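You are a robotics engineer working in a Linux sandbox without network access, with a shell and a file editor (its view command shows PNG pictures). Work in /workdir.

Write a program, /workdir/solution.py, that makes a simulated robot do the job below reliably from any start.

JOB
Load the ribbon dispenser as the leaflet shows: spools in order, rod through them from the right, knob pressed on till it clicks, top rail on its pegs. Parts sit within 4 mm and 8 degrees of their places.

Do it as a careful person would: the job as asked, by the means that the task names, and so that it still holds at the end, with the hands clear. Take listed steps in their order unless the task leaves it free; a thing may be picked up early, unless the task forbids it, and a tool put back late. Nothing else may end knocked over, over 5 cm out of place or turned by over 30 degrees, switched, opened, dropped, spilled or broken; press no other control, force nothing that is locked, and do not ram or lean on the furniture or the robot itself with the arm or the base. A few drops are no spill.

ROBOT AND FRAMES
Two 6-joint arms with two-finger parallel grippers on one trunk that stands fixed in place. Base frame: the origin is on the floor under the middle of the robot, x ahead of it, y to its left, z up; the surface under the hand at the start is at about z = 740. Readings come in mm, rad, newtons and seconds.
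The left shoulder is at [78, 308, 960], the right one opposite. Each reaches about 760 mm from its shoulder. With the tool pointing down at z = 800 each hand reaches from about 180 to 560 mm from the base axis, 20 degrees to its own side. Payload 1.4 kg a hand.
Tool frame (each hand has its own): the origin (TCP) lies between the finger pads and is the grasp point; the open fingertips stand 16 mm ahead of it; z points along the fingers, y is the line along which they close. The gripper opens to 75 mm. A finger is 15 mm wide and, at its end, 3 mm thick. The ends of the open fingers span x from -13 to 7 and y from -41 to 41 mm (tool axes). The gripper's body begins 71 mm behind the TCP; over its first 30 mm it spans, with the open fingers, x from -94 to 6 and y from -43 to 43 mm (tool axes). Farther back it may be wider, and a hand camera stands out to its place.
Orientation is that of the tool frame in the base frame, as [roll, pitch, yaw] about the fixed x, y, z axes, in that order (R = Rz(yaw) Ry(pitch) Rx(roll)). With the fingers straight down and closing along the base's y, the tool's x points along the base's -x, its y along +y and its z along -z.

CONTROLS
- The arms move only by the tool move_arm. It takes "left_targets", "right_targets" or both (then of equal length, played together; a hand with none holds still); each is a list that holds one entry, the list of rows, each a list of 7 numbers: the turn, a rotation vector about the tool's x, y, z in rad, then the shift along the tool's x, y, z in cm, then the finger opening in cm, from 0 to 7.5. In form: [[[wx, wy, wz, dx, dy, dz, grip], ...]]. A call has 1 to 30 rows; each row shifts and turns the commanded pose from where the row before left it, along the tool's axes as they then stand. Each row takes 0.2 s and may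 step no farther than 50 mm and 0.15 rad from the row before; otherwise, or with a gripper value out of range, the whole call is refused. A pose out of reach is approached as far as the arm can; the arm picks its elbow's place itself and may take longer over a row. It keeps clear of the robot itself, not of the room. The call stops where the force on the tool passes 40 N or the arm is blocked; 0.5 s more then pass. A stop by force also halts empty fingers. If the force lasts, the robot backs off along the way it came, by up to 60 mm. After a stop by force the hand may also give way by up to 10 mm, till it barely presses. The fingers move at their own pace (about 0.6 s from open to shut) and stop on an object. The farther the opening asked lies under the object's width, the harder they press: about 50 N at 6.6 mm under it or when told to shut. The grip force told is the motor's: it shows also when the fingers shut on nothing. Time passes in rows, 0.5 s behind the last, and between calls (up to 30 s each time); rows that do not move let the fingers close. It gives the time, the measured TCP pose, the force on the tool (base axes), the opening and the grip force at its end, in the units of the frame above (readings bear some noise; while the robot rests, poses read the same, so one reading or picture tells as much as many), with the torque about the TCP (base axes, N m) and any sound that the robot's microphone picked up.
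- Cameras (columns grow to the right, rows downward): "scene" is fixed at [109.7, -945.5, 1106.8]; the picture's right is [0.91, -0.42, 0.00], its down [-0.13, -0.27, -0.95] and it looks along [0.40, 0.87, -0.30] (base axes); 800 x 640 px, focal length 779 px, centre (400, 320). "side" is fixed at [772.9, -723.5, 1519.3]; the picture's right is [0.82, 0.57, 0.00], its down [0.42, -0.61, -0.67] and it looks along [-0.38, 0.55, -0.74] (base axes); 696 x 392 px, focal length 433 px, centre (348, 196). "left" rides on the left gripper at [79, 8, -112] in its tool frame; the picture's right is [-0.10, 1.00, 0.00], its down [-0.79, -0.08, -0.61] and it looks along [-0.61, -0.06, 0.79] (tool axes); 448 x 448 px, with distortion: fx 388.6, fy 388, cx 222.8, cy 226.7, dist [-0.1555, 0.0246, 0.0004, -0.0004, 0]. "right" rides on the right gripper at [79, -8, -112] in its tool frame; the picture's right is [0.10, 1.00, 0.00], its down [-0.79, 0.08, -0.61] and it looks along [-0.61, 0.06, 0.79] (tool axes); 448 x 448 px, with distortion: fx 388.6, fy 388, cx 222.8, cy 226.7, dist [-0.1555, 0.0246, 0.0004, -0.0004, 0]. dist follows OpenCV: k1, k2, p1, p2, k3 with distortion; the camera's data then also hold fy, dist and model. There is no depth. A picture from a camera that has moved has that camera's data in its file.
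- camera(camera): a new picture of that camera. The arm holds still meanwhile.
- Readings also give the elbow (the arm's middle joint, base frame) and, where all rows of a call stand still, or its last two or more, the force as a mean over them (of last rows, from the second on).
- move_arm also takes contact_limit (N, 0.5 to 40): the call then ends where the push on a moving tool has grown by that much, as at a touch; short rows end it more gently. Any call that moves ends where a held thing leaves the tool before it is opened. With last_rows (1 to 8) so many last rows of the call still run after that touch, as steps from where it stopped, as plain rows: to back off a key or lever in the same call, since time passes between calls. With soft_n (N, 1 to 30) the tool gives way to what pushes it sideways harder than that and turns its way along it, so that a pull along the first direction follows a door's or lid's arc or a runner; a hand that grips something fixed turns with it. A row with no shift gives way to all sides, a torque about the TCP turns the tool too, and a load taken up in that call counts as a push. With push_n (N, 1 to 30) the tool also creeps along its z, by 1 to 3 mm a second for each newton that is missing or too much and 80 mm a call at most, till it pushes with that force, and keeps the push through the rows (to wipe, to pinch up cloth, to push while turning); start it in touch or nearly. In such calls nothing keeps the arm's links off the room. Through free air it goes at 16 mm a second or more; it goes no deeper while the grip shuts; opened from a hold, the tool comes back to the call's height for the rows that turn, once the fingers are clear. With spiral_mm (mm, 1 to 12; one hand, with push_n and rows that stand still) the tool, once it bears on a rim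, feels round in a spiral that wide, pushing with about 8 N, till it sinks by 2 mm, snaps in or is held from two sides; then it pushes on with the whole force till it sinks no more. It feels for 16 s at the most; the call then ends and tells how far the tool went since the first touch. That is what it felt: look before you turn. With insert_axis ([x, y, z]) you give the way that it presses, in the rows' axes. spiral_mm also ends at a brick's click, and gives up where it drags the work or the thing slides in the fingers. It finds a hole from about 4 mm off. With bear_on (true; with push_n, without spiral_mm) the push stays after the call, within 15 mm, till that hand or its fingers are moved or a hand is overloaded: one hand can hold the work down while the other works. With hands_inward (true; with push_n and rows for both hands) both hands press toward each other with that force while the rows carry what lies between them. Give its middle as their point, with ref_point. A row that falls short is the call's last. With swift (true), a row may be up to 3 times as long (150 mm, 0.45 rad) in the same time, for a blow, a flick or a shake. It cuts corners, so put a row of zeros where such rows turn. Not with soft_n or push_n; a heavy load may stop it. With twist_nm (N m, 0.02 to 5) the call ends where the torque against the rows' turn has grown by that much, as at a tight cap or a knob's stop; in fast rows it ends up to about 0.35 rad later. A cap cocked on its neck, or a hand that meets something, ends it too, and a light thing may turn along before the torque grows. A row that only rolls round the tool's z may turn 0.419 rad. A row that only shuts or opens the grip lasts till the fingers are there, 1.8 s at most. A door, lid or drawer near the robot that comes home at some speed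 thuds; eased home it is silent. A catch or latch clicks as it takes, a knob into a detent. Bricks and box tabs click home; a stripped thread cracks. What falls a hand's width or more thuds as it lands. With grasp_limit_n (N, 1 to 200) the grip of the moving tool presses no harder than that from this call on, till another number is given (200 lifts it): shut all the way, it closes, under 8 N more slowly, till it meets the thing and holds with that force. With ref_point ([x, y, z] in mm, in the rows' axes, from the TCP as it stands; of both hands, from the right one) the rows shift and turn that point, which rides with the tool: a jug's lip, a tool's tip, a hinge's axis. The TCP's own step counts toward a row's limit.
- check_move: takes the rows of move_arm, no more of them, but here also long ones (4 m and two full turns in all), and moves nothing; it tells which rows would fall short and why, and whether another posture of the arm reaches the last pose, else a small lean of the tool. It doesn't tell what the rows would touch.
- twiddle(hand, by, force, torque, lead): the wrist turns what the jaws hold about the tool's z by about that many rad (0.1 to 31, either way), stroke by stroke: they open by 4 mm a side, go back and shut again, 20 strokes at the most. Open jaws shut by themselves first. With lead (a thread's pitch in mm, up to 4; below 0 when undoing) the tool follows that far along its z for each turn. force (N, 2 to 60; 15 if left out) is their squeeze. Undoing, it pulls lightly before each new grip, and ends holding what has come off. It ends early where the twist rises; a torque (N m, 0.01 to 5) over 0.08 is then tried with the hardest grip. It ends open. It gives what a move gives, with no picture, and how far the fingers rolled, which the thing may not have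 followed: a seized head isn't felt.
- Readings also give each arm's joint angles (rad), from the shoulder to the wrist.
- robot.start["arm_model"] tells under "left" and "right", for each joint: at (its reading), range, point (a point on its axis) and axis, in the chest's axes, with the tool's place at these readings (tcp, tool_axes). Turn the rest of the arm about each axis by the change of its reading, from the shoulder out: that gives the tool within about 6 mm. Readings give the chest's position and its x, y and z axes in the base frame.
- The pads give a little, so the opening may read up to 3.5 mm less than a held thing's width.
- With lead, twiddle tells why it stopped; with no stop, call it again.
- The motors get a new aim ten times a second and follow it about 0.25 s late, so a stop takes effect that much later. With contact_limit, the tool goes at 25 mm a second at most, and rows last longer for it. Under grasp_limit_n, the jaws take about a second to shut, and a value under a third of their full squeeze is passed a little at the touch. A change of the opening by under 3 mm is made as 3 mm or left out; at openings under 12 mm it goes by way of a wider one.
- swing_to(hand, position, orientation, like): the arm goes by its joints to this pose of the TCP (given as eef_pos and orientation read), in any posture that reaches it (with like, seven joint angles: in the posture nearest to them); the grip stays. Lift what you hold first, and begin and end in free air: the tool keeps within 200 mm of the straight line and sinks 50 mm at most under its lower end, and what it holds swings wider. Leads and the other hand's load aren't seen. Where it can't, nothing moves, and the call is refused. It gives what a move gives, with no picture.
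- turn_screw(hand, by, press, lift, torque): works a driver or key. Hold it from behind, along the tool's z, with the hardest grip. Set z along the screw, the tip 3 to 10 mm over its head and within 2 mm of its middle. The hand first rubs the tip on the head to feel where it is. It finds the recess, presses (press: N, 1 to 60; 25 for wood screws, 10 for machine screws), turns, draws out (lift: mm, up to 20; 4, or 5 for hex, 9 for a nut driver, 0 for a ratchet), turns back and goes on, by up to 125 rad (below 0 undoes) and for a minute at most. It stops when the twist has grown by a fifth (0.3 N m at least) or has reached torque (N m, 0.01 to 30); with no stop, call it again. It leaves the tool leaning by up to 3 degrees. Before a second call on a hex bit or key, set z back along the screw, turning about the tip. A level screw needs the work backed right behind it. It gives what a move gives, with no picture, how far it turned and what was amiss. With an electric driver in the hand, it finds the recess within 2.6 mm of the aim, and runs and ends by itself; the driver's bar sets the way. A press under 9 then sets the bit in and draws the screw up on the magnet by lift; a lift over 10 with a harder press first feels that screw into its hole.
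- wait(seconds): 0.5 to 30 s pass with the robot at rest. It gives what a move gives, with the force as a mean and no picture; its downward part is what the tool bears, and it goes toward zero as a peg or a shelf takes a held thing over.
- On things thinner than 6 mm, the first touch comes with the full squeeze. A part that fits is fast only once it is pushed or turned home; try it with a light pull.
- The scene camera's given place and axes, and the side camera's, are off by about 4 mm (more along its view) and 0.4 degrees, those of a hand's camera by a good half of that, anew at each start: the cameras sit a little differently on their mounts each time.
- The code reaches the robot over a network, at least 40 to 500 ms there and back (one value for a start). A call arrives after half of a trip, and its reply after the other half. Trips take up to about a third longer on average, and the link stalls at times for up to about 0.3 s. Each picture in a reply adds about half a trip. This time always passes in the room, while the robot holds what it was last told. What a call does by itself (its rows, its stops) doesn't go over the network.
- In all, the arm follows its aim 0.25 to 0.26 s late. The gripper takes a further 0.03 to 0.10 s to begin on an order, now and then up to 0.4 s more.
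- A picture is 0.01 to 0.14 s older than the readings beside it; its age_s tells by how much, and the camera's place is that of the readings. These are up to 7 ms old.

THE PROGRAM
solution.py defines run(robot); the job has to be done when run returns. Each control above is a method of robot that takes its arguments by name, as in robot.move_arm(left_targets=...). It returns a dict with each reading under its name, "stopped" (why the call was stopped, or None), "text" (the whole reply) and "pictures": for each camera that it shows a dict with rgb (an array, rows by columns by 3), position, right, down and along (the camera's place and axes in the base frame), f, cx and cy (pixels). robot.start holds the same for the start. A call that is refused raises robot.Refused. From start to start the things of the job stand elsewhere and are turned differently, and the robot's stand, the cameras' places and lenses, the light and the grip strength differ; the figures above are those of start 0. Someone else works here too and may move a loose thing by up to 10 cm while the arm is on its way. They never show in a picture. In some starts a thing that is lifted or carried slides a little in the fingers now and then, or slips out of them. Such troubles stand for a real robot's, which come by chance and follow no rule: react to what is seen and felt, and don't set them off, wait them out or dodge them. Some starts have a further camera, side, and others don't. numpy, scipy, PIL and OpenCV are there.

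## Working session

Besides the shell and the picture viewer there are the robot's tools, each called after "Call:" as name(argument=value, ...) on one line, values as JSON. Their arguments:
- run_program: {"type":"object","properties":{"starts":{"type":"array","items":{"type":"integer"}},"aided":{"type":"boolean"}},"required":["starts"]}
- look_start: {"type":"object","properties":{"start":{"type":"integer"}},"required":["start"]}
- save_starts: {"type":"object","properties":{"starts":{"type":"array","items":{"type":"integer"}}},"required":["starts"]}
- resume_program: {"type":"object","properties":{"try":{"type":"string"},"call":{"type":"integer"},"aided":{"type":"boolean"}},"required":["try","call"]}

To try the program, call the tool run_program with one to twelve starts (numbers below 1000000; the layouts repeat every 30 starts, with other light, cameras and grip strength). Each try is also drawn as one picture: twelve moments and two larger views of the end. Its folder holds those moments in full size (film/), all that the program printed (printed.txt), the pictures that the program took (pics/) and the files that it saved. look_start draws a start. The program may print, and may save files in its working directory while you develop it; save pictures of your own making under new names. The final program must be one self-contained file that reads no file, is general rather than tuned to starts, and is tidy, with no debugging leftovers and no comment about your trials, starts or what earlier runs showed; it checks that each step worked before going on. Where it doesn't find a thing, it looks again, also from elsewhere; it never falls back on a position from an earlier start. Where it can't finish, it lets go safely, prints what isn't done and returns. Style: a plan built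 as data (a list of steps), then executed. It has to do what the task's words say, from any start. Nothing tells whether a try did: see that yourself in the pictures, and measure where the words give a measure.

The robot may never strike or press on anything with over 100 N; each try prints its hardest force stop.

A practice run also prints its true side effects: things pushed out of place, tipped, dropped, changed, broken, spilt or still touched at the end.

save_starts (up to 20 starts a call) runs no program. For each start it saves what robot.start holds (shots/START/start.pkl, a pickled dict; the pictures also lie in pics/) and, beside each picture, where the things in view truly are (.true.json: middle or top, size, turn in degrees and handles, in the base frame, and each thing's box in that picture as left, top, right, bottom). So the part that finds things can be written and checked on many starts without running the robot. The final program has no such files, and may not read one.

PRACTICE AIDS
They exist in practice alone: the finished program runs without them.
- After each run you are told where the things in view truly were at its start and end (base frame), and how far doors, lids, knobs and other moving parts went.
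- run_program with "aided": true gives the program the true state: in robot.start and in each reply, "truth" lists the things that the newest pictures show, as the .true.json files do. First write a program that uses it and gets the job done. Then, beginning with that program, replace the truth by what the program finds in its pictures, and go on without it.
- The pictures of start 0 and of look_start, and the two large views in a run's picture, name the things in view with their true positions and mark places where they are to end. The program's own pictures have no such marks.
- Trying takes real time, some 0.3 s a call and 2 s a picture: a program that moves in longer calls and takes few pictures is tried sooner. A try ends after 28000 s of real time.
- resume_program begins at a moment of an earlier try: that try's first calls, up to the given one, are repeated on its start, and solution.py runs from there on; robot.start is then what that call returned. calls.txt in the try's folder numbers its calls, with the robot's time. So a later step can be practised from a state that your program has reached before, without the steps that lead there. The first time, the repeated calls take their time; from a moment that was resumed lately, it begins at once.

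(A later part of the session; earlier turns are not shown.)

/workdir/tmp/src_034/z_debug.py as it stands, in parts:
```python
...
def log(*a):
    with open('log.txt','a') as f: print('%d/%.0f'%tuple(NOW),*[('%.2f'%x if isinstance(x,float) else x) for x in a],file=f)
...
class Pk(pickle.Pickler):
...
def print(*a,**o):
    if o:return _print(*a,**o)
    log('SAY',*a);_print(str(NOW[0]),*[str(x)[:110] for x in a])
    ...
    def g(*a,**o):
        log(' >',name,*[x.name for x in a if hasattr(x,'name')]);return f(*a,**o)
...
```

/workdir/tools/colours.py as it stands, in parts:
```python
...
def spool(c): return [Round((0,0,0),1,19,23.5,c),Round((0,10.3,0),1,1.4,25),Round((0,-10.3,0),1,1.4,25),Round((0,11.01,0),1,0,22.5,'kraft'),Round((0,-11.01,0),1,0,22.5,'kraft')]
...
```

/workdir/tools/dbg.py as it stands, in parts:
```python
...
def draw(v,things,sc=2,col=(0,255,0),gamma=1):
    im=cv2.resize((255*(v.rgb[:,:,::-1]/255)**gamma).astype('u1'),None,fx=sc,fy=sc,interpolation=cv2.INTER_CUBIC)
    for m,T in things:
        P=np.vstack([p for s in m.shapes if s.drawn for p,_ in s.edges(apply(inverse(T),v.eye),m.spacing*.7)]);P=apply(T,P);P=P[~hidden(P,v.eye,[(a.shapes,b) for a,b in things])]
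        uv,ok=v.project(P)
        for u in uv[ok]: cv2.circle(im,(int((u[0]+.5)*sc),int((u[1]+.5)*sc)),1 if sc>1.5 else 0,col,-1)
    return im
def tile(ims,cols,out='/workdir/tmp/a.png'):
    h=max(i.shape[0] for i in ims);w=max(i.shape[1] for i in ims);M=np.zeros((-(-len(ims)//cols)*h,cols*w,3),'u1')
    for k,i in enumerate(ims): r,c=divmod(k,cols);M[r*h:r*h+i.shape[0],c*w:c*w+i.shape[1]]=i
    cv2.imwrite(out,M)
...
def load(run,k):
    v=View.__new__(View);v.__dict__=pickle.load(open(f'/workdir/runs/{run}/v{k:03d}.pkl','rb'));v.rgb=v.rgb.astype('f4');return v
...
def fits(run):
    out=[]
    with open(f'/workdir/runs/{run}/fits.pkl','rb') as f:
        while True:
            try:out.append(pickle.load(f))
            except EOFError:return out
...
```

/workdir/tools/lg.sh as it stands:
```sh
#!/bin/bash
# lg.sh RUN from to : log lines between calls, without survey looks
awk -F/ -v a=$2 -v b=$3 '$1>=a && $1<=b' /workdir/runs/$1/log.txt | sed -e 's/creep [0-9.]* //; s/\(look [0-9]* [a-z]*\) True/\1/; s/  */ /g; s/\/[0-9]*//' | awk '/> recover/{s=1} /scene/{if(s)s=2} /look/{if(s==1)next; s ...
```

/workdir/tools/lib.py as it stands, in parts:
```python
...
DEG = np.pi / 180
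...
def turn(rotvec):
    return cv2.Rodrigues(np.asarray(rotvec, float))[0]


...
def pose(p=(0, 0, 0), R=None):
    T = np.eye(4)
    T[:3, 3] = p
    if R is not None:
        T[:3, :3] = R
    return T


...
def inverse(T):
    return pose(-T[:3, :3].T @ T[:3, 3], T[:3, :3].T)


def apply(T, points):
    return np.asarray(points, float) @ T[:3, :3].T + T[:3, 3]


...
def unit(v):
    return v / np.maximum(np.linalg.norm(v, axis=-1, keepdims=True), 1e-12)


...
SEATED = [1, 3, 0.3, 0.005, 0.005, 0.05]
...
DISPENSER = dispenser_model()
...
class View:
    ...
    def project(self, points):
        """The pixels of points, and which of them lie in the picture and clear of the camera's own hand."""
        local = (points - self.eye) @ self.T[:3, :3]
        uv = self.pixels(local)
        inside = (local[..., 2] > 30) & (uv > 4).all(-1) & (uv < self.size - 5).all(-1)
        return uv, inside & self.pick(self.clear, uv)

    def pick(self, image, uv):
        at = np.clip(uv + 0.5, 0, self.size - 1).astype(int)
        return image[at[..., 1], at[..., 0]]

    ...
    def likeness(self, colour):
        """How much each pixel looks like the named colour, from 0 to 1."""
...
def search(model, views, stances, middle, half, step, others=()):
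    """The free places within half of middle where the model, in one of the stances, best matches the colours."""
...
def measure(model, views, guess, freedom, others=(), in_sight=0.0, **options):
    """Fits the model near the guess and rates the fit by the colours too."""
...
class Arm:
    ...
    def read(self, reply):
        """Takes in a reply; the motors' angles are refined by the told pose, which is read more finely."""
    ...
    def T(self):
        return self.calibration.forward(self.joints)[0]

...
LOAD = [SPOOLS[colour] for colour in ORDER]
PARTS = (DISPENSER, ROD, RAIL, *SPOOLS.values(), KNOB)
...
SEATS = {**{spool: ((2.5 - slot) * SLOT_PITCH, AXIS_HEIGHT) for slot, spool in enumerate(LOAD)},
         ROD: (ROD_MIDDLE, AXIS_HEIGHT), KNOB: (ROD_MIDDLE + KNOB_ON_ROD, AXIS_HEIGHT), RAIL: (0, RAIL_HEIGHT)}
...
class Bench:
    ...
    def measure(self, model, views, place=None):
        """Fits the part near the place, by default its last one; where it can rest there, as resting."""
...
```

Call:
run_program(starts=[1020,1023,1029,1032,1037,1041,1043,1050,1053,1059,1063,1066])

```text
start 1020: the program ran to its end; ended at 1512 s after 541 calls; force stops 0; side effects: none; picture: runs/035_start1020/film.png
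truly, at the start (base frame, mm): ribbon dispenser middle [433.0, -196.0, 789.0], turned 86.0 degrees; red satin spool middle [499.0, 106.0, 774.0], turned -115.0 degrees; black satin spool middle [409.0, 50.0, 774.0], turned -114.0 degrees; pink satin spool middle [498.0, -6.0, 774.0], turned -113.0 degrees; green satin spool middle [499.0, 162.0, 774.0], turned -116.0 degrees; white satin spool middle [409.0, 106.0, 774.0], turned -115.0 degrees; blue satin spool middle [499.0, 50.0, 774.0], turned -114.0 degrees; spool rod middle [513.0, -413.0, 766.0], turned -180.0 degrees; red top rail middle [303.0, -413.0, 757.0], turned -90.0 degrees; red end knob middle [309.0, 27.0, 763.0], turned -90.0 degrees; grey project board middle [403.0, -173.0, 753.0], turned -90.0 degrees; yellow satin spool middle [409.0, 162.0, 774.0], turned -116.0 degrees; ribbon dispenser leaflet middle [732.0, -259.0, 873.0], turned -78.0 degrees
truly, at the end (base frame, mm): ribbon dispenser middle [379.0, -100.0, 789.0], turned -90.0 degrees; red satin spool middle [380.0, -33.0, 786.0], turned 180.0 degrees; black satin spool middle [379.0, -61.0, 786.0], turned 0.0 degrees; pink satin spool middle [379.0, -86.0, 786.0], turned 0.0 degrees; green satin spool middle [379.0, -113.0, 786.0], turned 0.0 degrees; white satin spool middle [379.0, -140.0, 786.0], turned 0.0 degrees; blue satin spool middle [379.0, -169.0, 786.0], turned 0.0 degrees; spool rod middle [379.0, -102.0, 786.0], turned 0.0 degrees; red top rail middle [379.0, -100.0, 824.0], turned -91.0 degrees; red end knob middle [380.0, 6.0, 786.0], turned 180.0 degrees; yellow satin spool middle [409.0, 162.0, 774.0], turned -174.0 degrees; grey project board middle [403.0, -173.0, 753.0], turned -90.0 degrees
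82 load the red spool: STAGED slip of red spool, hand at [-27. 138.  75.], opening 46
325 push the rod through: STAGED slip of rod, hand at [ -27. -258.   48.], opening 0
416 press the knob on: STAGED slip of knob, hand at [-24. 210.  54.], opening 0

start 1023: the program ran to its end; ended at 1108 s after 450 calls; force stops 0; side effects: none; picture: runs/035_start1023/film.png
truly, at the start (base frame, mm): ribbon dispenser middle [443.0, -31.0, 789.0], turned -3.0 degrees; red satin spool middle [570.0, 272.0, 774.0], turned -167.0 degrees; black satin spool middle [482.0, 212.0, 774.0], turned -167.0 degrees; pink satin spool middle [574.0, 160.0, 774.0], turned -167.0 degrees; green satin spool middle [568.0, 328.0, 774.0], turned -167.0 degrees; white satin spool middle [480.0, 268.0, 774.0], turned -167.0 degrees; blue satin spool middle [572.0, 216.0, 774.0], turned -167.0 degrees; spool rod middle [604.0, -246.0, 766.0], turned -178.0 degrees; red top rail middle [394.0, -254.0, 757.0], turned -88.0 degrees; red end knob middle [383.0, 186.0, 763.0], turned -87.0 degrees; grey project board middle [485.0, -11.0, 753.0], turned -88.0 degrees; yellow satin spool middle [478.0, 324.0, 774.0], turned -167.0 degrees
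truly, at the end (base frame, mm): ribbon dispenser middle [387.0, -32.0, 789.0], turned -88.0 degrees; red satin spool middle [385.0, 36.0, 786.0], turned 2.0 degrees; black satin spool middle [386.0, 10.0, 786.0], turned 2.0 degrees; pink satin spool middle [386.0, -19.0, 786.0], turned -178.0 degrees; green satin spool middle [387.0, -44.0, 786.0], turned 2.0 degrees; white satin spool middle [388.0, -72.0, 786.0], turned -178.0 degrees; blue satin spool middle [389.0, -99.0, 786.0], turned 2.0 degrees; spool rod middle [387.0, -34.0, 786.0], turned 2.0 degrees; red top rail middle [387.0, -31.0, 824.0], turned -89.0 degrees; red end knob middle [384.0, 74.0, 786.0], turned 2.0 degrees; yellow satin spool middle [478.0, 324.0, 774.0], turned 2.0 degrees
103 load the pink spool: STAGED slip of pink spool, hand at [-101.   -2.  108.], opening 0
266 press the knob on: STAGED slip of knob, hand at [-101.  129.   51.], opening 0
316 press the knob on: left hand out of reach, approached as far as the arm can: row 1 (row 1: the arm would meet

start 1029: the program ran to its end; ended at 1158 s after 438 calls; force stops 0; side effects: disp rod on the floor; picture: runs/035_start1029/film.png
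truly, at the start (base frame, mm): ribbon dispenser middle [468.0, -220.0, 789.0], turned -171.0 degrees; red satin spool middle [518.0, 72.0, 774.0], turned -77.0 degrees; black satin spool middle [429.0, 14.0, 774.0], turned -76.0 degrees; pink satin spool middle [520.0, -40.0, 774.0], turned -75.0 degrees; green satin spool middle [516.0, 128.0, 774.0], turned -78.0 degrees; white satin spool middle [428.0, 70.0, 774.0], turned -77.0 degrees; blue satin spool middle [519.0, 16.0, 774.0], turned -76.0 degrees; spool rod middle [543.0, -447.0, 766.0], turned -179.0 degrees; red top rail middle [333.0, -451.0, 757.0], turned -89.0 degrees; red end knob middle [329.0, -11.0, 763.0], turned -89.0 degrees; grey project board middle [428.0, -209.0, 753.0], turned -89.0 degrees; yellow satin spool middle [426.0, 126.0, 774.0], turned -78.0 degrees; ribbon dispenser leaflet middle [745.0, -204.0, 873.0], turned -90.0 degrees
truly, at the end (base frame, mm): ribbon dispenser middle [343.0, -154.0, 789.0], turned -89.0 degrees; red satin spool middle [342.0, -86.0, 786.0], turned -179.0 degrees; black satin spool middle [342.0, -113.0, 786.0], turned 1.0 degrees; pink satin spool middle [342.0, -141.0, 786.0], turned -179.0 degrees; green satin spool middle [343.0, -167.0, 786.0], turned -179.0 degrees; white satin spool middle [344.0, -194.0, 786.0], turned 1.0 degrees; blue satin spool middle [343.0, -221.0, 786.0], turned -180.0 degrees; spool rod middle [-30.0, -395.0, 8.0], turned 93.0 degrees; red top rail middle [333.0, -451.0, 757.0], turned -89.0 degrees; red end knob middle [329.0, -11.0, 763.0], turned -90.0 degrees; yellow satin spool middle [426.0, 126.0, 774.0], turned -3.0 degrees; grey project board middle [428.0, -209.0, 753.0], turned -89.0 degrees
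108 load the pink spool: STAGED slip of pink spool, hand at [-83.  71. 109.], opening 0
235 push the rod through: STAGED slip of rod, hand at [ -87. -272.  109.], opening 0
284 push the rod through: can't find the rod
333 push the rod through: can't find the rod
382 push the rod through: can't find the rod
431 push the rod through: can't find the rod
438 Not done: push the rod through; press the knob on; centre the rod; put the rail on its pegs; check the whole

start 1032: the program ran to its end; ended at 1782 s after 679 calls; force stops 0; side effects: none; picture: runs/035_start1032/film.png
truly, at the start (base frame, mm): ribbon dispenser middle [520.0, -64.0, 789.0], turned -23.0 degrees; red satin spool middle [578.0, 229.0, 774.0], turned -63.0 degrees; black satin spool middle [486.0, 176.0, 774.0], turned -62.0 degrees; pink satin spool middle [575.0, 117.0, 774.0], turned -61.0 degrees; green satin spool middle [579.0, 285.0, 774.0], turned -64.0 degrees; white satin spool middle [488.0, 232.0, 774.0], turned -63.0 degrees; blue satin spool middle [576.0, 173.0, 774.0], turned -62.0 degrees; spool rod middle [578.0, -290.0, 766.0], turned 179.0 degrees; red top rail middle [368.0, -284.0, 757.0], turned -92.0 degrees; red end knob middle [386.0, 156.0, 763.0], turned -92.0 degrees; grey project board middle [475.0, -47.0, 753.0], turned -92.0 degrees; yellow satin spool middle [490.0, 288.0, 774.0], turned -64.0 degrees
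truly, at the end (base frame, mm): ribbon dispenser middle [376.0, -59.0, 789.0], turned -84.0 degrees; red satin spool middle [369.0, 9.0, 786.0], turned -174.0 degrees; black satin spool middle [371.0, -18.0, 786.0], turned 6.0 degrees; pink satin spool middle [374.0, -44.0, 786.0], turned -174.0 degrees; green satin spool middle [377.0, -72.0, 786.0], turned -174.0 degrees; white satin spool middle [380.0, -98.0, 786.0], turned 6.0 degrees; blue satin spool middle [383.0, -127.0, 786.0], turned -174.0 degrees; spool rod middle [376.0, -62.0, 786.0], turned -174.0 degrees; red top rail middle [376.0, -58.0, 824.0], turned -84.0 degrees; red end knob middle [365.0, 45.0, 786.0], turned -174.0 degrees; yellow satin spool middle [490.0, 288.0, 774.0], turned -2.0 degrees
171 load the blue spool: STAGED slip of blue spool, hand at [-58. -31. 134.], opening 0
250 check the spools: not in place: red spool, white spool
294 check the spools: not in place: white spool
372 check the spools: not in place: white spool, blue spool
458 push the rod through: STAGED slip of rod, hand at [ -12. -340.  128.], opening 0
559 press the knob on: STAGED slip of knob, hand at [-115.   91.   60.], opening 18

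start 1037: the program ran to its end; ended at 1318 s after 519 calls; force stops 0; side effects: none; picture: runs/035_start1037/film.png
truly, at the start (base frame, mm): ribbon dispenser middle [437.0, -39.0, 789.0], turned 42.0 degrees; red satin spool middle [487.0, 250.0, 774.0], turned -37.0 degrees; black satin spool middle [394.0, 199.0, 774.0], turned -36.0 degrees; pink satin spool middle [481.0, 138.0, 774.0], turned -36.0 degrees; green satin spool middle [490.0, 306.0, 774.0], turned -37.0 degrees; white satin spool middle [397.0, 255.0, 774.0], turned -37.0 degrees; blue satin spool middle [484.0, 194.0, 774.0], turned -36.0 degrees; spool rod middle [473.0, -269.0, 766.0], turned 177.0 degrees; red top rail middle [264.0, -257.0, 757.0], turned -93.0 degrees; red end knob middle [293.0, 182.0, 763.0], turned -94.0 degrees; yellow satin spool middle [400.0, 311.0, 774.0], turned -37.0 degrees; grey project board middle [377.0, -23.0, 753.0], turned -93.0 degrees; ribbon dispenser leaflet middle [694.0, 62.0, 873.0], turned -91.0 degrees
truly, at the end (base frame, mm): ribbon dispenser middle [411.0, -56.0, 789.0], turned -93.0 degrees; red satin spool middle [415.0, 11.0, 786.0], turned 177.0 degrees; black satin spool middle [414.0, -15.0, 786.0], turned -3.0 degrees; pink satin spool middle [412.0, -43.0, 786.0], turned -3.0 degrees; green satin spool middle [411.0, -69.0, 786.0], turned -3.0 degrees; white satin spool middle [409.0, -96.0, 786.0], turned -3.0 degrees; blue satin spool middle [408.0, -123.0, 786.0], turned -3.0 degrees; spool rod middle [411.0, -58.0, 786.0], turned 177.0 degrees; red top rail middle [412.0, -55.0, 824.0], turned -93.0 degrees; red end knob middle [417.0, 50.0, 786.0], turned 177.0 degrees; yellow satin spool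 middle [400.0, 311.0, 774.0], turned -3.0 degrees; grey basket middle [610.0, -600.0, 780.0], turned 180.0 degrees; red t-shirt middle [619.0, -603.0, 776.0], its own corners (two of the hem, then the upper outer ends) [[615.0, -524.0, 745.0], [623.0, -596.0, 745.0], [521.0, -652.0, 745.0], [696.0, -548.0, 745.0]], the middle of its top edge [597.0, -687.0, 749.0], 20% lying open; grey project board middle [377.0, -23.0, 753.0], turned -93.0 degrees
38 turn the dispenser to face the robot: stopped in row 17 (right hand): the held thing left the tool; the comman
151 load the pink spool: STAGED slip of pink spool, hand at [ 35. -17. 106.], opening 0
282 push the rod through: STAGED slip of rod, hand at [  35. -263.   51.], opening 0
412 put the rail on its pegs: STAGED slip of rail, hand at [ -22. -116.  129.], opening 0
451 put the rail on its pegs: the rail doesn't show between the fingers

start 1041: the program ran to its end; ended at 1440 s after 554 calls; force stops 0; side effects: none; picture: runs/035_start1041/film.png
truly, at the start (base frame, mm): ribbon dispenser middle [471.0, -53.0, 789.0], turned -109.0 degrees; red satin spool middle [565.0, 271.0, 774.0], turned -166.0 degrees; black satin spool middle [475.0, 214.0, 774.0], turned -166.0 degrees; pink satin spool middle [566.0, 159.0, 774.0], turned -166.0 degrees; green satin spool middle [565.0, 327.0, 774.0], turned -166.0 degrees; white satin spool middle [475.0, 270.0, 774.0], turned -166.0 degrees; blue satin spool middle [565.0, 215.0, 774.0], turned -166.0 degrees; spool rod middle [584.0, -248.0, 766.0], turned -179.0 degrees; red top rail middle [374.0, -250.0, 757.0], turned -90.0 degrees; red end knob middle [376.0, 190.0, 763.0], turned -89.0 degrees; yellow satin spool middle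 [475.0, 326.0, 774.0], turned -166.0 degrees; grey project board middle [472.0, -9.0, 753.0], turned -90.0 degrees
truly, at the end (base frame, mm): ribbon dispenser middle [434.0, -27.0, 789.0], turned -90.0 degrees; red satin spool middle [433.0, 42.0, 786.0], turned -180.0 degrees; black satin spool middle [433.0, 15.0, 786.0], turned 0.0 degrees; pink satin spool middle [434.0, -13.0, 786.0], turned -180.0 degrees; green satin spool middle [434.0, -40.0, 786.0], turned -180.0 degrees; white satin spool middle [434.0, -67.0, 786.0], turned -180.0 degrees; blue satin spool middle [434.0, -94.0, 786.0], turned 0.0 degrees; spool rod middle [434.0, -28.0, 786.0], turned 0.0 degrees; red top rail middle [434.0, -26.0, 824.0], turned -90.0 degrees; red end knob middle [433.0, 80.0, 786.0], turned 0.0 degrees; yellow satin spool middle [475.0, 326.0, 774.0], turned 0.0 degrees
56 load the red spool: STAGED slip of red spool, hand at [ 36. 193. 130.], opening 0
232 check the spools: not in place: red spool
270 check the spools: not in place: red spool
351 push the rod through: STAGED slip of rod, hand at [ -40. -132.   53.], opening 20
486 put the rail on its pegs: STAGED slip of rail, hand at [-41. -16. 114.], opening 0

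start 1043: the program ran to its end; ended at 1002 s after 379 calls; force stops 0; side effects: none; picture: runs/035_start1043/film.png
truly, at the start (base frame, mm): ribbon dispenser middle [350.0, -146.0, 789.0], turned -85.0 degrees; red satin spool middle [404.0, 231.0, 774.0], turned 82.0 degrees; black satin spool middle [315.0, 174.0, 774.0], turned 73.0 degrees; pink satin spool middle [405.0, 119.0, 774.0], turned 66.0 degrees; green satin spool middle [403.0, 287.0, 774.0], turned 90.0 degrees; white satin spool middle [314.0, 230.0, 774.0], turned 81.0 degrees; blue satin spool middle [405.0, 175.0, 774.0], turned 74.0 degrees; spool rod middle [425.0, -288.0, 766.0], turned -179.0 degrees; red top rail middle [215.0, -291.0, 757.0], turned -89.0 degrees; red end knob middle [215.0, 149.0, 763.0], turned -90.0 degrees; yellow satin spool middle [313.0, 286.0, 774.0], turned 89.0 degrees; grey project board middle [312.0, -49.0, 753.0], turned -89.0 degrees; ribbon dispenser leaflet middle [616.0, -27.0, 873.0], turned -92.0 degrees
truly, at the end (base frame, mm): ribbon dispenser middle [346.0, -82.0, 789.0], turned -89.0 degrees; red satin spool middle [345.0, -13.0, 786.0], turned 1.0 degrees; black satin spool middle [346.0, -41.0, 786.0], turned 1.0 degrees; pink satin spool middle [346.0, -67.0, 786.0], turned 1.0 degrees; green satin spool middle [346.0, -96.0, 786.0], turned -179.0 degrees; white satin spool middle [347.0, -123.0, 786.0], turned -179.0 degrees; blue satin spool middle [345.0, -152.0, 830.0], turned 93.0 degrees; spool rod middle [425.0, -288.0, 766.0], turned -179.0 degrees; red top rail middle [215.0, -291.0, 757.0], turned -89.0 degrees; red end knob middle [215.0, 149.0, 763.0], turned -84.0 degrees; yellow satin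 spool middle [313.0, 286.0, 774.0], turned -180.0 degrees; grey basket middle [560.0, -650.0, 780.0], turned 180.0 degrees; red t-shirt middle [569.0, -653.0, 776.0], its own corners (two of the hem, then the upper outer ends) [[565.0, -574.0, 745.0], [573.0, -646.0, 745.0], [471.0, -702.0, 745.0], [646.0, -598.0, 745.0]], the middle of its top edge [547.0, -737.0, 749.0], 20% lying open; grey project board middle [312.0, -49.0, 753.0], turned -89.0 degrees
176 load the blue spool: STAGED slip of blue spool, hand at [ 35. -83. 113.], opening 0
225 load the blue spool: can't find the blue spool
274 load the blue spool: can't find the blue spool
323 load the blue spool: can't find the blue spool
372 load the blue spool: can't find the blue spool
379 Not done: load the blue spool; lay the knob ready; check the spools; push the rod through; press the knob on; centre the

start 1050: the program ran to its end; ended at 1185 s after 449 calls; force stops 0; side effects: none; picture: runs/035_start1050/film.png
truly, at the start (base frame, mm): ribbon dispenser middle [433.0, -196.0, 789.0], turned 86.0 degrees; red satin spool middle [499.0, 106.0, 774.0], turned -115.0 degrees; black satin spool middle [409.0, 50.0, 774.0], turned -114.0 degrees; pink satin spool middle [498.0, -6.0, 774.0], turned -113.0 degrees; green satin spool middle [499.0, 162.0, 774.0], turned -116.0 degrees; white satin spool middle [409.0, 106.0, 774.0], turned -115.0 degrees; blue satin spool middle [499.0, 50.0, 774.0], turned -114.0 degrees; spool rod middle [513.0, -413.0, 766.0], turned -180.0 degrees; red top rail middle [303.0, -413.0, 757.0], turned -90.0 degrees; red end knob middle [309.0, 27.0, 763.0], turned -90.0 degrees; grey project board middle [403.0, -173.0, 753.0], turned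 -90.0 degrees; yellow satin spool middle [409.0, 162.0, 774.0], turned -116.0 degrees
truly, at the end (base frame, mm): ribbon dispenser middle [363.0, -117.0, 789.0], turned -91.0 degrees; red satin spool middle [363.0, -49.0, 786.0], turned -1.0 degrees; black satin spool middle [363.0, -76.0, 786.0], turned 180.0 degrees; pink satin spool middle [363.0, -104.0, 786.0], turned 179.0 degrees; green satin spool middle [362.0, -130.0, 786.0], turned 179.0 degrees; white satin spool middle [362.0, -157.0, 786.0], turned -1.0 degrees; blue satin spool middle [362.0, -184.0, 786.0], turned 179.0 degrees; spool rod middle [513.0, -413.0, 766.0], turned -180.0 degrees; red top rail middle [303.0, -413.0, 757.0], turned -90.0 degrees; red end knob middle [309.0, 27.0, 763.0], turned -91.0 degrees; yellow satin spool middle [409.0, 162.0, 774.0], turned -4.0 degrees; grey project board middle [403.0, -173.0, 753.0], turned -90.0 degrees
100 load the black spool: STAGED slip of black spool, hand at [-25. 114.  75.], opening 46
291 check the spools: not in place: red spool
326 check the spools: not in place: red spool
364 check the spools: not in place: red spool
407 check the spools: the red spool doesn't show between the fingers
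442 check the spools: not in place: red spool
449 Not done: check the spools; push the rod through; press the knob on; centre the rod; put the rail on its pegs; check the

start 1053: the program ran to its end; ended at 851 s after 416 calls; force stops 0; side effects: none; picture: runs/035_start1053/film.png
truly, at the start (base frame, mm): ribbon dispenser middle [443.0, -31.0, 789.0], turned -3.0 degrees; red satin spool middle [570.0, 272.0, 774.0], turned -167.0 degrees; black satin spool middle [482.0, 213.0, 774.0], turned -167.0 degrees; pink satin spool middle [574.0, 160.0, 774.0], turned -167.0 degrees; green satin spool middle [568.0, 328.0, 774.0], turned -167.0 degrees; white satin spool middle [480.0, 269.0, 774.0], turned -167.0 degrees; blue satin spool middle [572.0, 216.0, 774.0], turned -167.0 degrees; spool rod middle [604.0, -246.0, 766.0], turned -178.0 degrees; red top rail middle [394.0, -254.0, 757.0], turned -88.0 degrees; red end knob middle [383.0, 186.0, 763.0], turned -87.0 degrees; yellow satin spool middle [478.0, 325.0, 774.0], turned -167.0 degrees; grey project board middle [485.0, -10.0, 753.0], turned -88.0 degrees
truly, at the end (base frame, mm): ribbon dispenser middle [390.0, -33.0, 789.0], turned -88.0 degrees; red satin spool middle [388.0, 35.0, 786.0], turned -178.0 degrees; black satin spool middle [389.0, 8.0, 786.0], turned -178.0 degrees; pink satin spool middle [389.0, -20.0, 786.0], turned -178.0 degrees; green satin spool middle [390.0, -47.0, 786.0], turned 2.0 degrees; white satin spool middle [391.0, -72.0, 786.0], turned 2.0 degrees; blue satin spool middle [165.0, 113.0, 71.0], turned 81.0 degrees; spool rod middle [604.0, -246.0, 766.0], turned -178.0 degrees; red top rail middle [394.0, -254.0, 757.0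], turned -88.0 degrees; red end knob middle [383.0, 186.0, 763.0], turned -92.0 degrees; yellow satin spool middle [478.0, 325.0, 774.0], turned 2.0 degrees
59 load the red spool: stopped in row 6 (left hand): the held thing left the tool; the commanded pose is now the 
213 load the blue spool: STAGED slip of blue spool, hand at [-95. -71. 111.], opening 0
262 load the blue spool: can't find the blue spool
311 load the blue spool: can't find the blue spool
360 load the blue spool: can't find the blue spool
409 load the blue spool: can't find the blue spool
416 Not done: load the blue spool; lay the knob ready; check the spools; push the rod through; press the knob on; centre the

start 1059: the program ran to its end; ended at 1263 s after 486 calls; force stops 0; side effects: none; picture: runs/035_start1059/film.png
truly, at the start (base frame, mm): ribbon dispenser middle [468.0, -220.0, 789.0], turned -171.0 degrees; red satin spool middle [517.0, 72.0, 774.0], turned -77.0 degrees; black satin spool middle [429.0, 14.0, 774.0], turned -76.0 degrees; pink satin spool middle [520.0, -40.0, 774.0], turned -75.0 degrees; green satin spool middle [516.0, 128.0, 774.0], turned -78.0 degrees; white satin spool middle [428.0, 70.0, 774.0], turned -77.0 degrees; blue satin spool middle [519.0, 16.0, 774.0], turned -76.0 degrees; spool rod middle [543.0, -446.0, 766.0], turned -179.0 degrees; red top rail middle [333.0, -451.0, 757.0], turned -89.0 degrees; red end knob middle [329.0, -11.0, 763.0], turned -89.0 degrees; grey project board middle [428.0, -209.0, 753.0], turned -89.0 degrees; yellow satin spool middle [426.0, 126.0, 774.0], turned -78.0 degrees
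truly, at the end (base frame, mm): ribbon dispenser middle [369.0, -135.0, 789.0], turned -89.0 degrees; red satin spool middle [367.0, -67.0, 786.0], turned 1.0 degrees; black satin spool middle [368.0, -94.0, 786.0], turned 1.0 degrees; pink satin spool middle [369.0, -121.0, 786.0], turned -179.0 degrees; green satin spool middle [369.0, -148.0, 786.0], turned 1.0 degrees; white satin spool middle [370.0, -175.0, 786.0], turned 1.0 degrees; blue satin spool middle [370.0, -203.0, 786.0], turned 1.0 degrees; spool rod middle [369.0, -137.0, 786.0], turned -179.0 degrees; red top rail middle [369.0, -135.0, 824.0], turned 91.0 degrees; red end knob middle [367.0, -29.0, 786.0], turned 1.0 degrees; yellow satin spool middle [426.0, 126.0, 774.0], turned 1.0 degrees; grey project board middle [428.0, -209.0, 753.0], turned -89.0 degrees
61 load the red spool: STAGED slip of red spool, hand at [-89. 125. 105.], opening 0
254 push the rod through: STAGED slip of rod, hand at [ -80. -272.   51.], opening 0
362 press the knob on: STAGED slip of knob, hand at [-58. 229.  89.], opening 0

start 1063: the program ran to its end; ended at 1175 s after 442 calls; force stops 0; side effects: none; picture: runs/035_start1063/film.png
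truly, at the start (base frame, mm): ribbon dispenser middle [370.0, -186.0, 789.0], turned -7.0 degrees; red satin spool middle [540.0, 95.0, 774.0], turned -169.0 degrees; black satin spool middle [451.0, 38.0, 774.0], turned -169.0 degrees; pink satin spool middle [541.0, -17.0, 774.0], turned -169.0 degrees; green satin spool middle [540.0, 151.0, 774.0], turned -170.0 degrees; white satin spool middle [450.0, 94.0, 774.0], turned -169.0 degrees; blue satin spool middle [541.0, 39.0, 774.0], turned -169.0 degrees; spool rod middle [561.0, -424.0, 766.0], turned -179.0 degrees; red top rail middle [351.0, -426.0, 757.0], turned -89.0 degrees; red end knob middle [351.0, 14.0, 763.0], turned -88.0 degrees; grey project board middle [448.0, -185.0, 753.0], turned -89.0 degrees; yellow satin spool middle [450.0, 150.0, 774.0], turned -170.0 degrees
truly, at the end (base frame, mm): ribbon dispenser middle [403.0, -110.0, 789.0], turned -90.0 degrees; red satin spool middle [403.0, -42.0, 786.0], turned 0.0 degrees; black satin spool middle [403.0, -69.0, 786.0], turned -180.0 degrees; pink satin spool middle [404.0, -96.0, 786.0], turned -180.0 degrees; green satin spool middle [403.0, -124.0, 786.0], turned -180.0 degrees; white satin spool middle [403.0, -150.0, 786.0], turned 0.0 degrees; blue satin spool middle [403.0, -177.0, 786.0], turned -180.0 degrees; spool rod middle [343.0, -354.0, 767.0], turned 13.0 degrees; red top rail middle [351.0, -426.0, 757.0], turned -89.0 degrees; red end knob middle [351.0, 14.0, 763.0], turned -89.0 degrees; yellow satin spool middle [450.0, 150.0, 774.0], turned -1.0 degrees; grey project board middle [448.0, -185.0, 753.0], turned -89.0 degrees
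126 load the green spool: STAGED slip of green spool, hand at [-101.   47.  107.], opening 0
220 push the rod through: the rod doesn't show between the fingers
262 push the rod through: STAGED slip of rod, hand at [-105. -268.  109.], opening 0
314 push the rod through: the rod isn't where it was seen
367 push the rod through: there is no place for the dispenser that both hands reach
435 push the rod through: the rod isn't where it was seen
442 Not done: push the rod through; press the knob on; centre the rod; put the rail on its pegs; check the whole

start 1066: the program ran to its end; ended at 1225 s after 481 calls; force stops 0; side effects: none; picture: runs/035_start1066/film.png
truly, at the start (base frame, mm): ribbon dispenser middle [334.0, -227.0, 789.0], turned 154.0 degrees; red satin spool middle [506.0, 84.0, 774.0], turned -174.0 degrees; black satin spool middle [415.0, 29.0, 774.0], turned -174.0 degrees; pink satin spool middle [505.0, -28.0, 774.0], turned -174.0 degrees; green satin spool middle [506.0, 140.0, 774.0], turned -174.0 degrees; white satin spool middle [416.0, 85.0, 774.0], turned -174.0 degrees; blue satin spool middle [505.0, 28.0, 774.0], turned -174.0 degrees; spool rod middle [516.0, -435.0, 766.0], turned 180.0 degrees; red top rail middle [306.0, -433.0, 757.0], turned -91.0 degrees; red end knob middle [315.0, 7.0, 763.0], turned -89.0 degrees; grey project board middle [408.0, -194.0, 753.0], turned -91.0 degrees; yellow satin spool middle [416.0, 141.0, 774.0], turned -174.0 degrees
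truly, at the end (base frame, mm): ribbon dispenser middle [388.0, -121.0, 789.0], turned -91.0 degrees; red satin spool middle [389.0, -54.0, 786.0], turned -1.0 degrees; black satin spool middle [389.0, -80.0, 786.0], turned -1.0 degrees; pink satin spool middle [388.0, -107.0, 786.0], turned -1.0 degrees; green satin spool middle [388.0, -135.0, 786.0], turned -1.0 degrees; white satin spool middle [387.0, -161.0, 786.0], turned -1.0 degrees; blue satin spool middle [387.0, -188.0, 786.0], turned 179.0 degrees; spool rod middle [388.0, -123.0, 786.0], turned -1.0 degrees; red top rail middle [388.0, -121.0, 824.0], turned 89.0 degrees; red end knob middle [390.0, -15.0, 786.0], turned 179.0 degrees; yellow satin spool middle [416.0, 141.0, 774.0], turned -180.0 degrees; grey project board middle [408.0, -194.0, 753.0], turned -91.0 degrees
196 load the blue spool: stopped in row 6 (left hand): the held thing left the tool; the commanded pose is now the
265 push the rod through: STAGED slip of rod, hand at [  82. -328.  129.], opening 0
410 put the rail on its pegs: stopped in row 5 (right hand): the held thing left the tool; the commanded pose is n
```

```bash
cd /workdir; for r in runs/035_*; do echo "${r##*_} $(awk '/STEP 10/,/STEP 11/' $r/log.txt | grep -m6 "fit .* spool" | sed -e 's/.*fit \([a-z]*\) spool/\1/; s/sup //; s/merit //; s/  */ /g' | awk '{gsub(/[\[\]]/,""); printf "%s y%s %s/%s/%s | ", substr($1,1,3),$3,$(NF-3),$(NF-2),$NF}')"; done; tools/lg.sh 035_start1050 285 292
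```

```text
start1020 red y-0.5 0.57/0.34/122 | bla y-0.7 0.80/0.71/123 | pin y1.2 0.82/0.65/196 | gre y0.5 0.95/0.85/124 | whi y0.8 0.73/0.45/162 | blu y-0.6 0.79/0.46/141 | 
start1023 red y0.2 0.69/0.55/90 | bla y0.7 0.66/0.57/170 | pin y0.3 0.79/0.57/197 | gre y0.7 0.98/0.88/114 | whi y0.4 0.55/0.31/183 | blu y-0.1 0.63/0.45/109 | 
start1029 red y0.7 0.77/0.62/96 | bla y0.2 0.80/0.74/174 | pin y0.5 0.73/0.55/196 | gre y1. 0.96/0.86/108 | whi y0.4 0.78/0.46/181 | blu y0.7 0.79/0.49/118 | 
start1032 red y-1.6 0.44/0.14/88 | bla y-0.2 0.69/0.63/151 | pin y1.5 0.66/0.49/196 | gre y-0.3 0.87/0.81/117 | whi y0.1 0.50/0.29/187 | blu y0.4 0.63/0.43/124 | 
start1037 red y-0.3 0.79/0.60/98 | bla y0.6 0.69/0.63/182 | pin y-0. 0.77/0.55/196 | gre y0.9 0.83/0.72/110 | whi y0.4 0.66/0.33/177 | blu y1.2 0.76/0.60/111 | 
start1041 red y-0.4 0.53/0.15/93 | bla y0.5 0.76/0.70/170 | pin y0.9 0.80/0.60/197 | gre y0.3 0.97/0.86/117 | whi y0.5 0.77/0.52/173 | blu y0.3 0.78/0.49/120 | 
start1043 
start1050 red y-0.6 0.52/0.11/89 | bla y0.7 0.85/0.78/151 | pin y0.2 0.74/0.58/196 | gre y0.6 0.96/0.87/108 | whi y0.7 0.73/0.42/167 | blu y1.1 0.84/0.55/114 | 
start1053 
start1059 red y0.4 0.79/0.65/90 | bla y0.7 0.86/0.80/153 | pin y0.9 0.78/0.67/196 | gre y0.5 0.96/0.89/108 | whi y0. 0.82/0.47/184 | blu y-0.3 0.84/0.57/116 | 
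start1063 red y-0.4 0.61/0.44/90 | bla y0.8 0.81/0.73/167 | pin y0.6 0.83/0.75/198 | gre y-0.5 0.94/0.87/159 | whi y1.1 0.81/0.45/168 | blu y0.8 0.83/0.60/117 | 
start1066 red y-0.8 0.79/0.63/82 | bla y0.4 0.79/0.72/154 | pin y0.4 0.77/0.67/196 | gre y-0.2 0.94/0.84/108 | whi y0.5 0.80/0.47/183 | blu y0.5 0.83/0.63/111 | 
287 look 66 left [-0.4 0.8 -0.2 0.1 0.1 0.2] at [-41. -3. 96.] grip 64.90
287 fit dispenser [-0.2 0.5 -0.1 0.1 -0.1 0.1] sup 0.96 merit 0.53 n 80
287 fit dispenser [-0.2 0.5 -0.1 0.1 -0.1 0.1] sup 0.96 merit 0.53 n 80
287 fit blue spool [-0.8 3.4 -0.1 -0. 0. -1.7] sup 0.54 merit 0.29 n 92
287 STEP 9 lay the knob ready real 1382
287 STEP 10 check the spools real 1382
291 look 67 right [-0.3 -0.1 -0.1 0. 0. 0.1] at [-85. 55. 135.] grip 72.80
291 fit dispenser [ 0. 0.1 -0. 0. 0. 0.1] sup 0.88 merit 0.68 n 304
291 fit red spool [-0.3 -0.6 -0. -0. 0. 0.4] sup 0.52 merit 0.11 n 89
291 fit black spool [-0.3 0.7 -0. 0. -0. 0.2] sup 0.85 merit 0.78 n 151
291 fit pink spool [-0.3 0.2 -0. -0. 0. 0.1] sup 0.74 merit 0.58 n 196
291 fit green spool [-0.4 0.6 -0. 0. -0. -0. ] sup 0.96 merit 0.87 n 108
291 fit white spool [-0.2 0.7 0. 0. -0. 0.1] sup 0.73 merit 0.42 n 167
291 fit blue spool [-0.2 1.1 -0. 0. -0. 0.1] sup 0.84 merit 0.55 n 114
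291 SAY check the spools: not in place: red spool
291 > recover check the spools
291 > free_hands
```

```bash
cd /workdir/tools; cat > /tmp/v1.py <<'E'
from dbg import *
import re
ims=[]
for s in (1050,1032,1041,1023):
    run=f'035_start{s}';F=fits(run)
    L=open(f'/workdir/runs/{run}/log.txt').read().split('STEP 10')[1];k=int(re.search(r'look (\d+) right',L).group(1))
    v=load(run,k);th={n:T for n,vs,T,_,_ in F if vs==[k]};M={m.name:m for m in PARTS}
    ims.append(np.ascontiguousarray(draw(v,[(M[n],T) for n,T in th.items()],2)[::-1,::-1][330:]))
tile(ims,2)
E
PYTHONPATH=.:$PYTHONPATH python3 /tmp/v1.py
```

```text
(no output)
```

View /workdir/tmp/a.png

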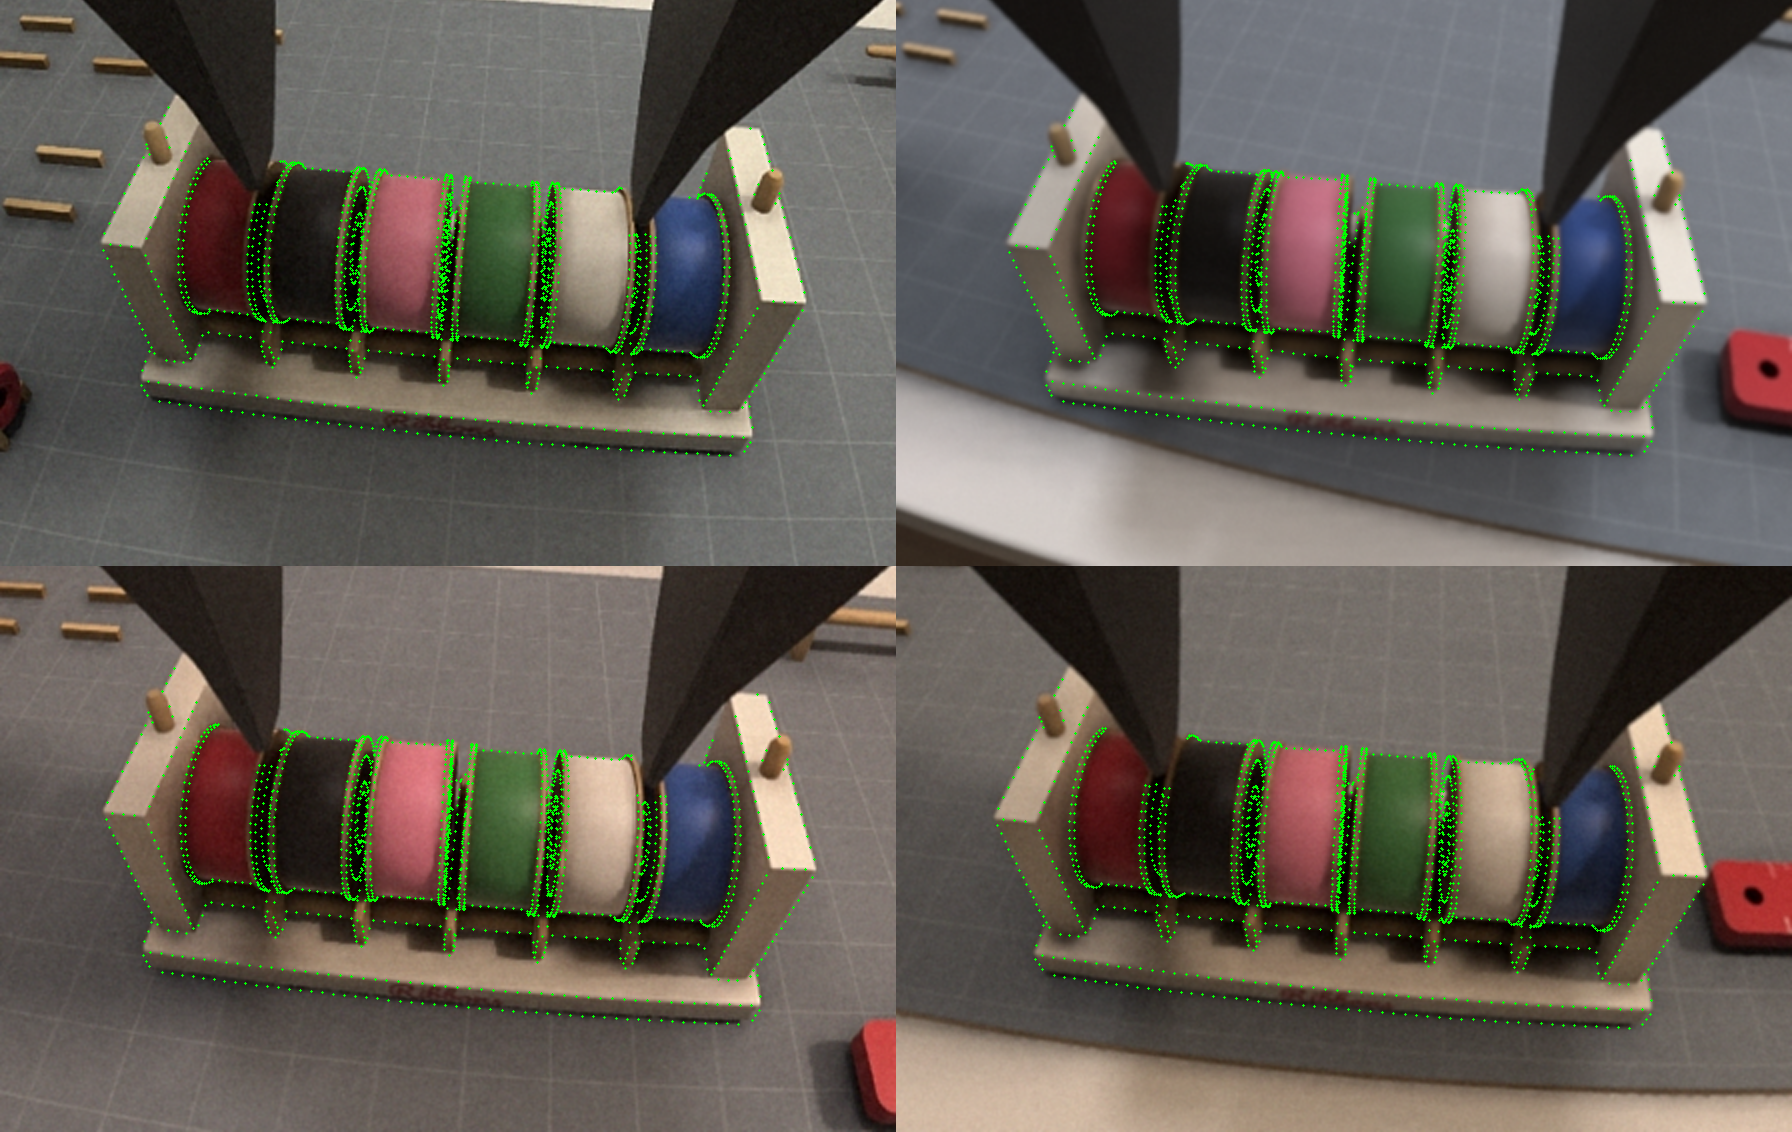

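```bash
cd /workdir/tools; cat > /tmp/v1.py <<'E'
from dbg import *
import re
def band(view,spool,T):
    points,normals,colours=spool.surface
    ribbon=(colours==spool.colour)&(np.abs(points[:,1])<8)
    P=apply(T,points[ribbon]);N=normals[ribbon]@T[:3,:3].T
    uv,ok=view.project(P);ok&=(unit(view.eye-P)*N).sum(1)>0.3
    return view.pick(view.likeness(spool.colour),uv[ok]).mean(),ok.sum()
for s in (1020,1023,1029,1032,1037,1041,1050,1059,1063,1066):
    run=f'035_start{s}';F=fits(run)
    L=open(f'/workdir/runs/{run}/log.txt').read().split('STEP 10')[1];k=int(re.search(r'look (\d+) right',L).group(1))
    v=load(run,k);D=[T for n,vs,T,_,_ in F if vs==[k] and n=='dispenser'][-1]
    good=[band(v,sp,D@pose((0,*SEATS[sp]))) for sp in LOAD]
    wrong=[max(band(v,sp,D@pose((0,*SEATS[o])))[0] for o in LOAD if o is not sp) for sp in LOAD]
    per=[band(v,sp,D@pose((0,*SEATS[sp]))@inverse(pose((0,5,10),turn(-X*18*DEG))))[0] for sp in LOAD]
    others=[(DISPENSER.shapes,D)]
    ps=[measure(sp,[v],g:=D@pose((0,*SEATS[sp]))@inverse(pose((0,5,10),turn(-X*18*DEG))),SEATED,others+[(o.shapes,D@pose((0,*SEATS[o]))) for o in LOAD if o is not sp],axes=g[:3,:3]).support for sp in LOAD]
    # empty dispenser
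    L=open(f'/workdir/runs/{run}/log.txt').read().split('STEP 3')[0];k=int(re.findall(r'look (\d+) right',L)[-1])
    v=load(run,k);D=[T for n,vs,T,_,_ in F if vs==[k] and n=='dispenser'][-1]
    em=[band(v,sp,D@pose((0,*SEATS[sp])))[0] for sp in LOAD]
    es=[measure(sp,[v],D@pose((0,*SEATS[sp])),SEATED,[(DISPENSER.shapes,D)],axes=D[:3,:3]).support for sp in LOAD]
    print(s,np.array(good)[:,0],good[0][1],'wrong %.2f'%max(wrong),'perched %.2f sup %.2f'%(max(per),max(ps)),'empty',np.array(em),'sup %.2f'%max(es))
E
PYTHONPATH=.:$PYTHONPATH python3 /tmp/v1.py
```

```text
1020 [0.91 0.96 0.91 0.98 0.77 0.92] 19 wrong 0.39 perched 0.57 sup 0.48 empty [0.02 0.16 0.01 0.02 0.21 0.01] sup 0.49
1023 [0.91 0.95 0.9  0.99 0.77 0.86] 18 wrong 0.42 perched 0.53 sup 0.45 empty [0.02 0.12 0.01 0.02 0.24 0.01] sup 0.49
1029 [0.93 0.99 0.97 0.99 0.8  0.93] 18 wrong 0.39 perched 0.54 sup 0.57 empty [0.02 0.09 0.01 0.02 0.21 0.01] sup 0.44
1032 [0.89 0.96 0.92 0.99 0.79 0.88] 18 wrong 0.41 perched 0.57 sup 0.36 empty [0.02 0.08 0.01 0.02 0.3  0.01] sup 0.49
1037 [0.9  0.99 0.86 0.99 0.73 0.93] 18 wrong 0.39 perched 0.52 sup 0.53 empty [0.02 0.18 0.01 0.02 0.23 0.  ] sup 0.56
1041 [0.92 0.99 0.97 0.99 0.81 0.92] 20 wrong 0.38 perched 0.55 sup 0.54 empty [0.02 0.09 0.01 0.02 0.23 0.01] sup 0.52
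1050 [0.93 0.98 0.87 0.99 0.76 0.92] 18 wrong 0.39 perched 0.56 sup 0.52 empty [0.02 0.2  0.01 0.02 0.22 0.01] sup 0.62
1059 [0.92 0.99 0.89 0.99 0.73 0.9 ] 18 wrong 0.40 perched 0.55 sup 0.56 empty [0.02 0.2  0.01 0.02 0.23 0.01] sup 0.50
1063 [0.92 0.98 0.94 0.99 0.77 0.92] 21 wrong 0.38 perched 0.57 sup 0.52 empty [0.02 0.13 0.01 0.02 0.26 0.01] sup 0.51
1066 [0.93 0.99 0.87 0.99 0.76 0.91] 18 wrong 0.37 perched 0.56 sup 0.51 empty [0.02 0.28 0.01 0.02 0.18 0.01] sup 0.56
```

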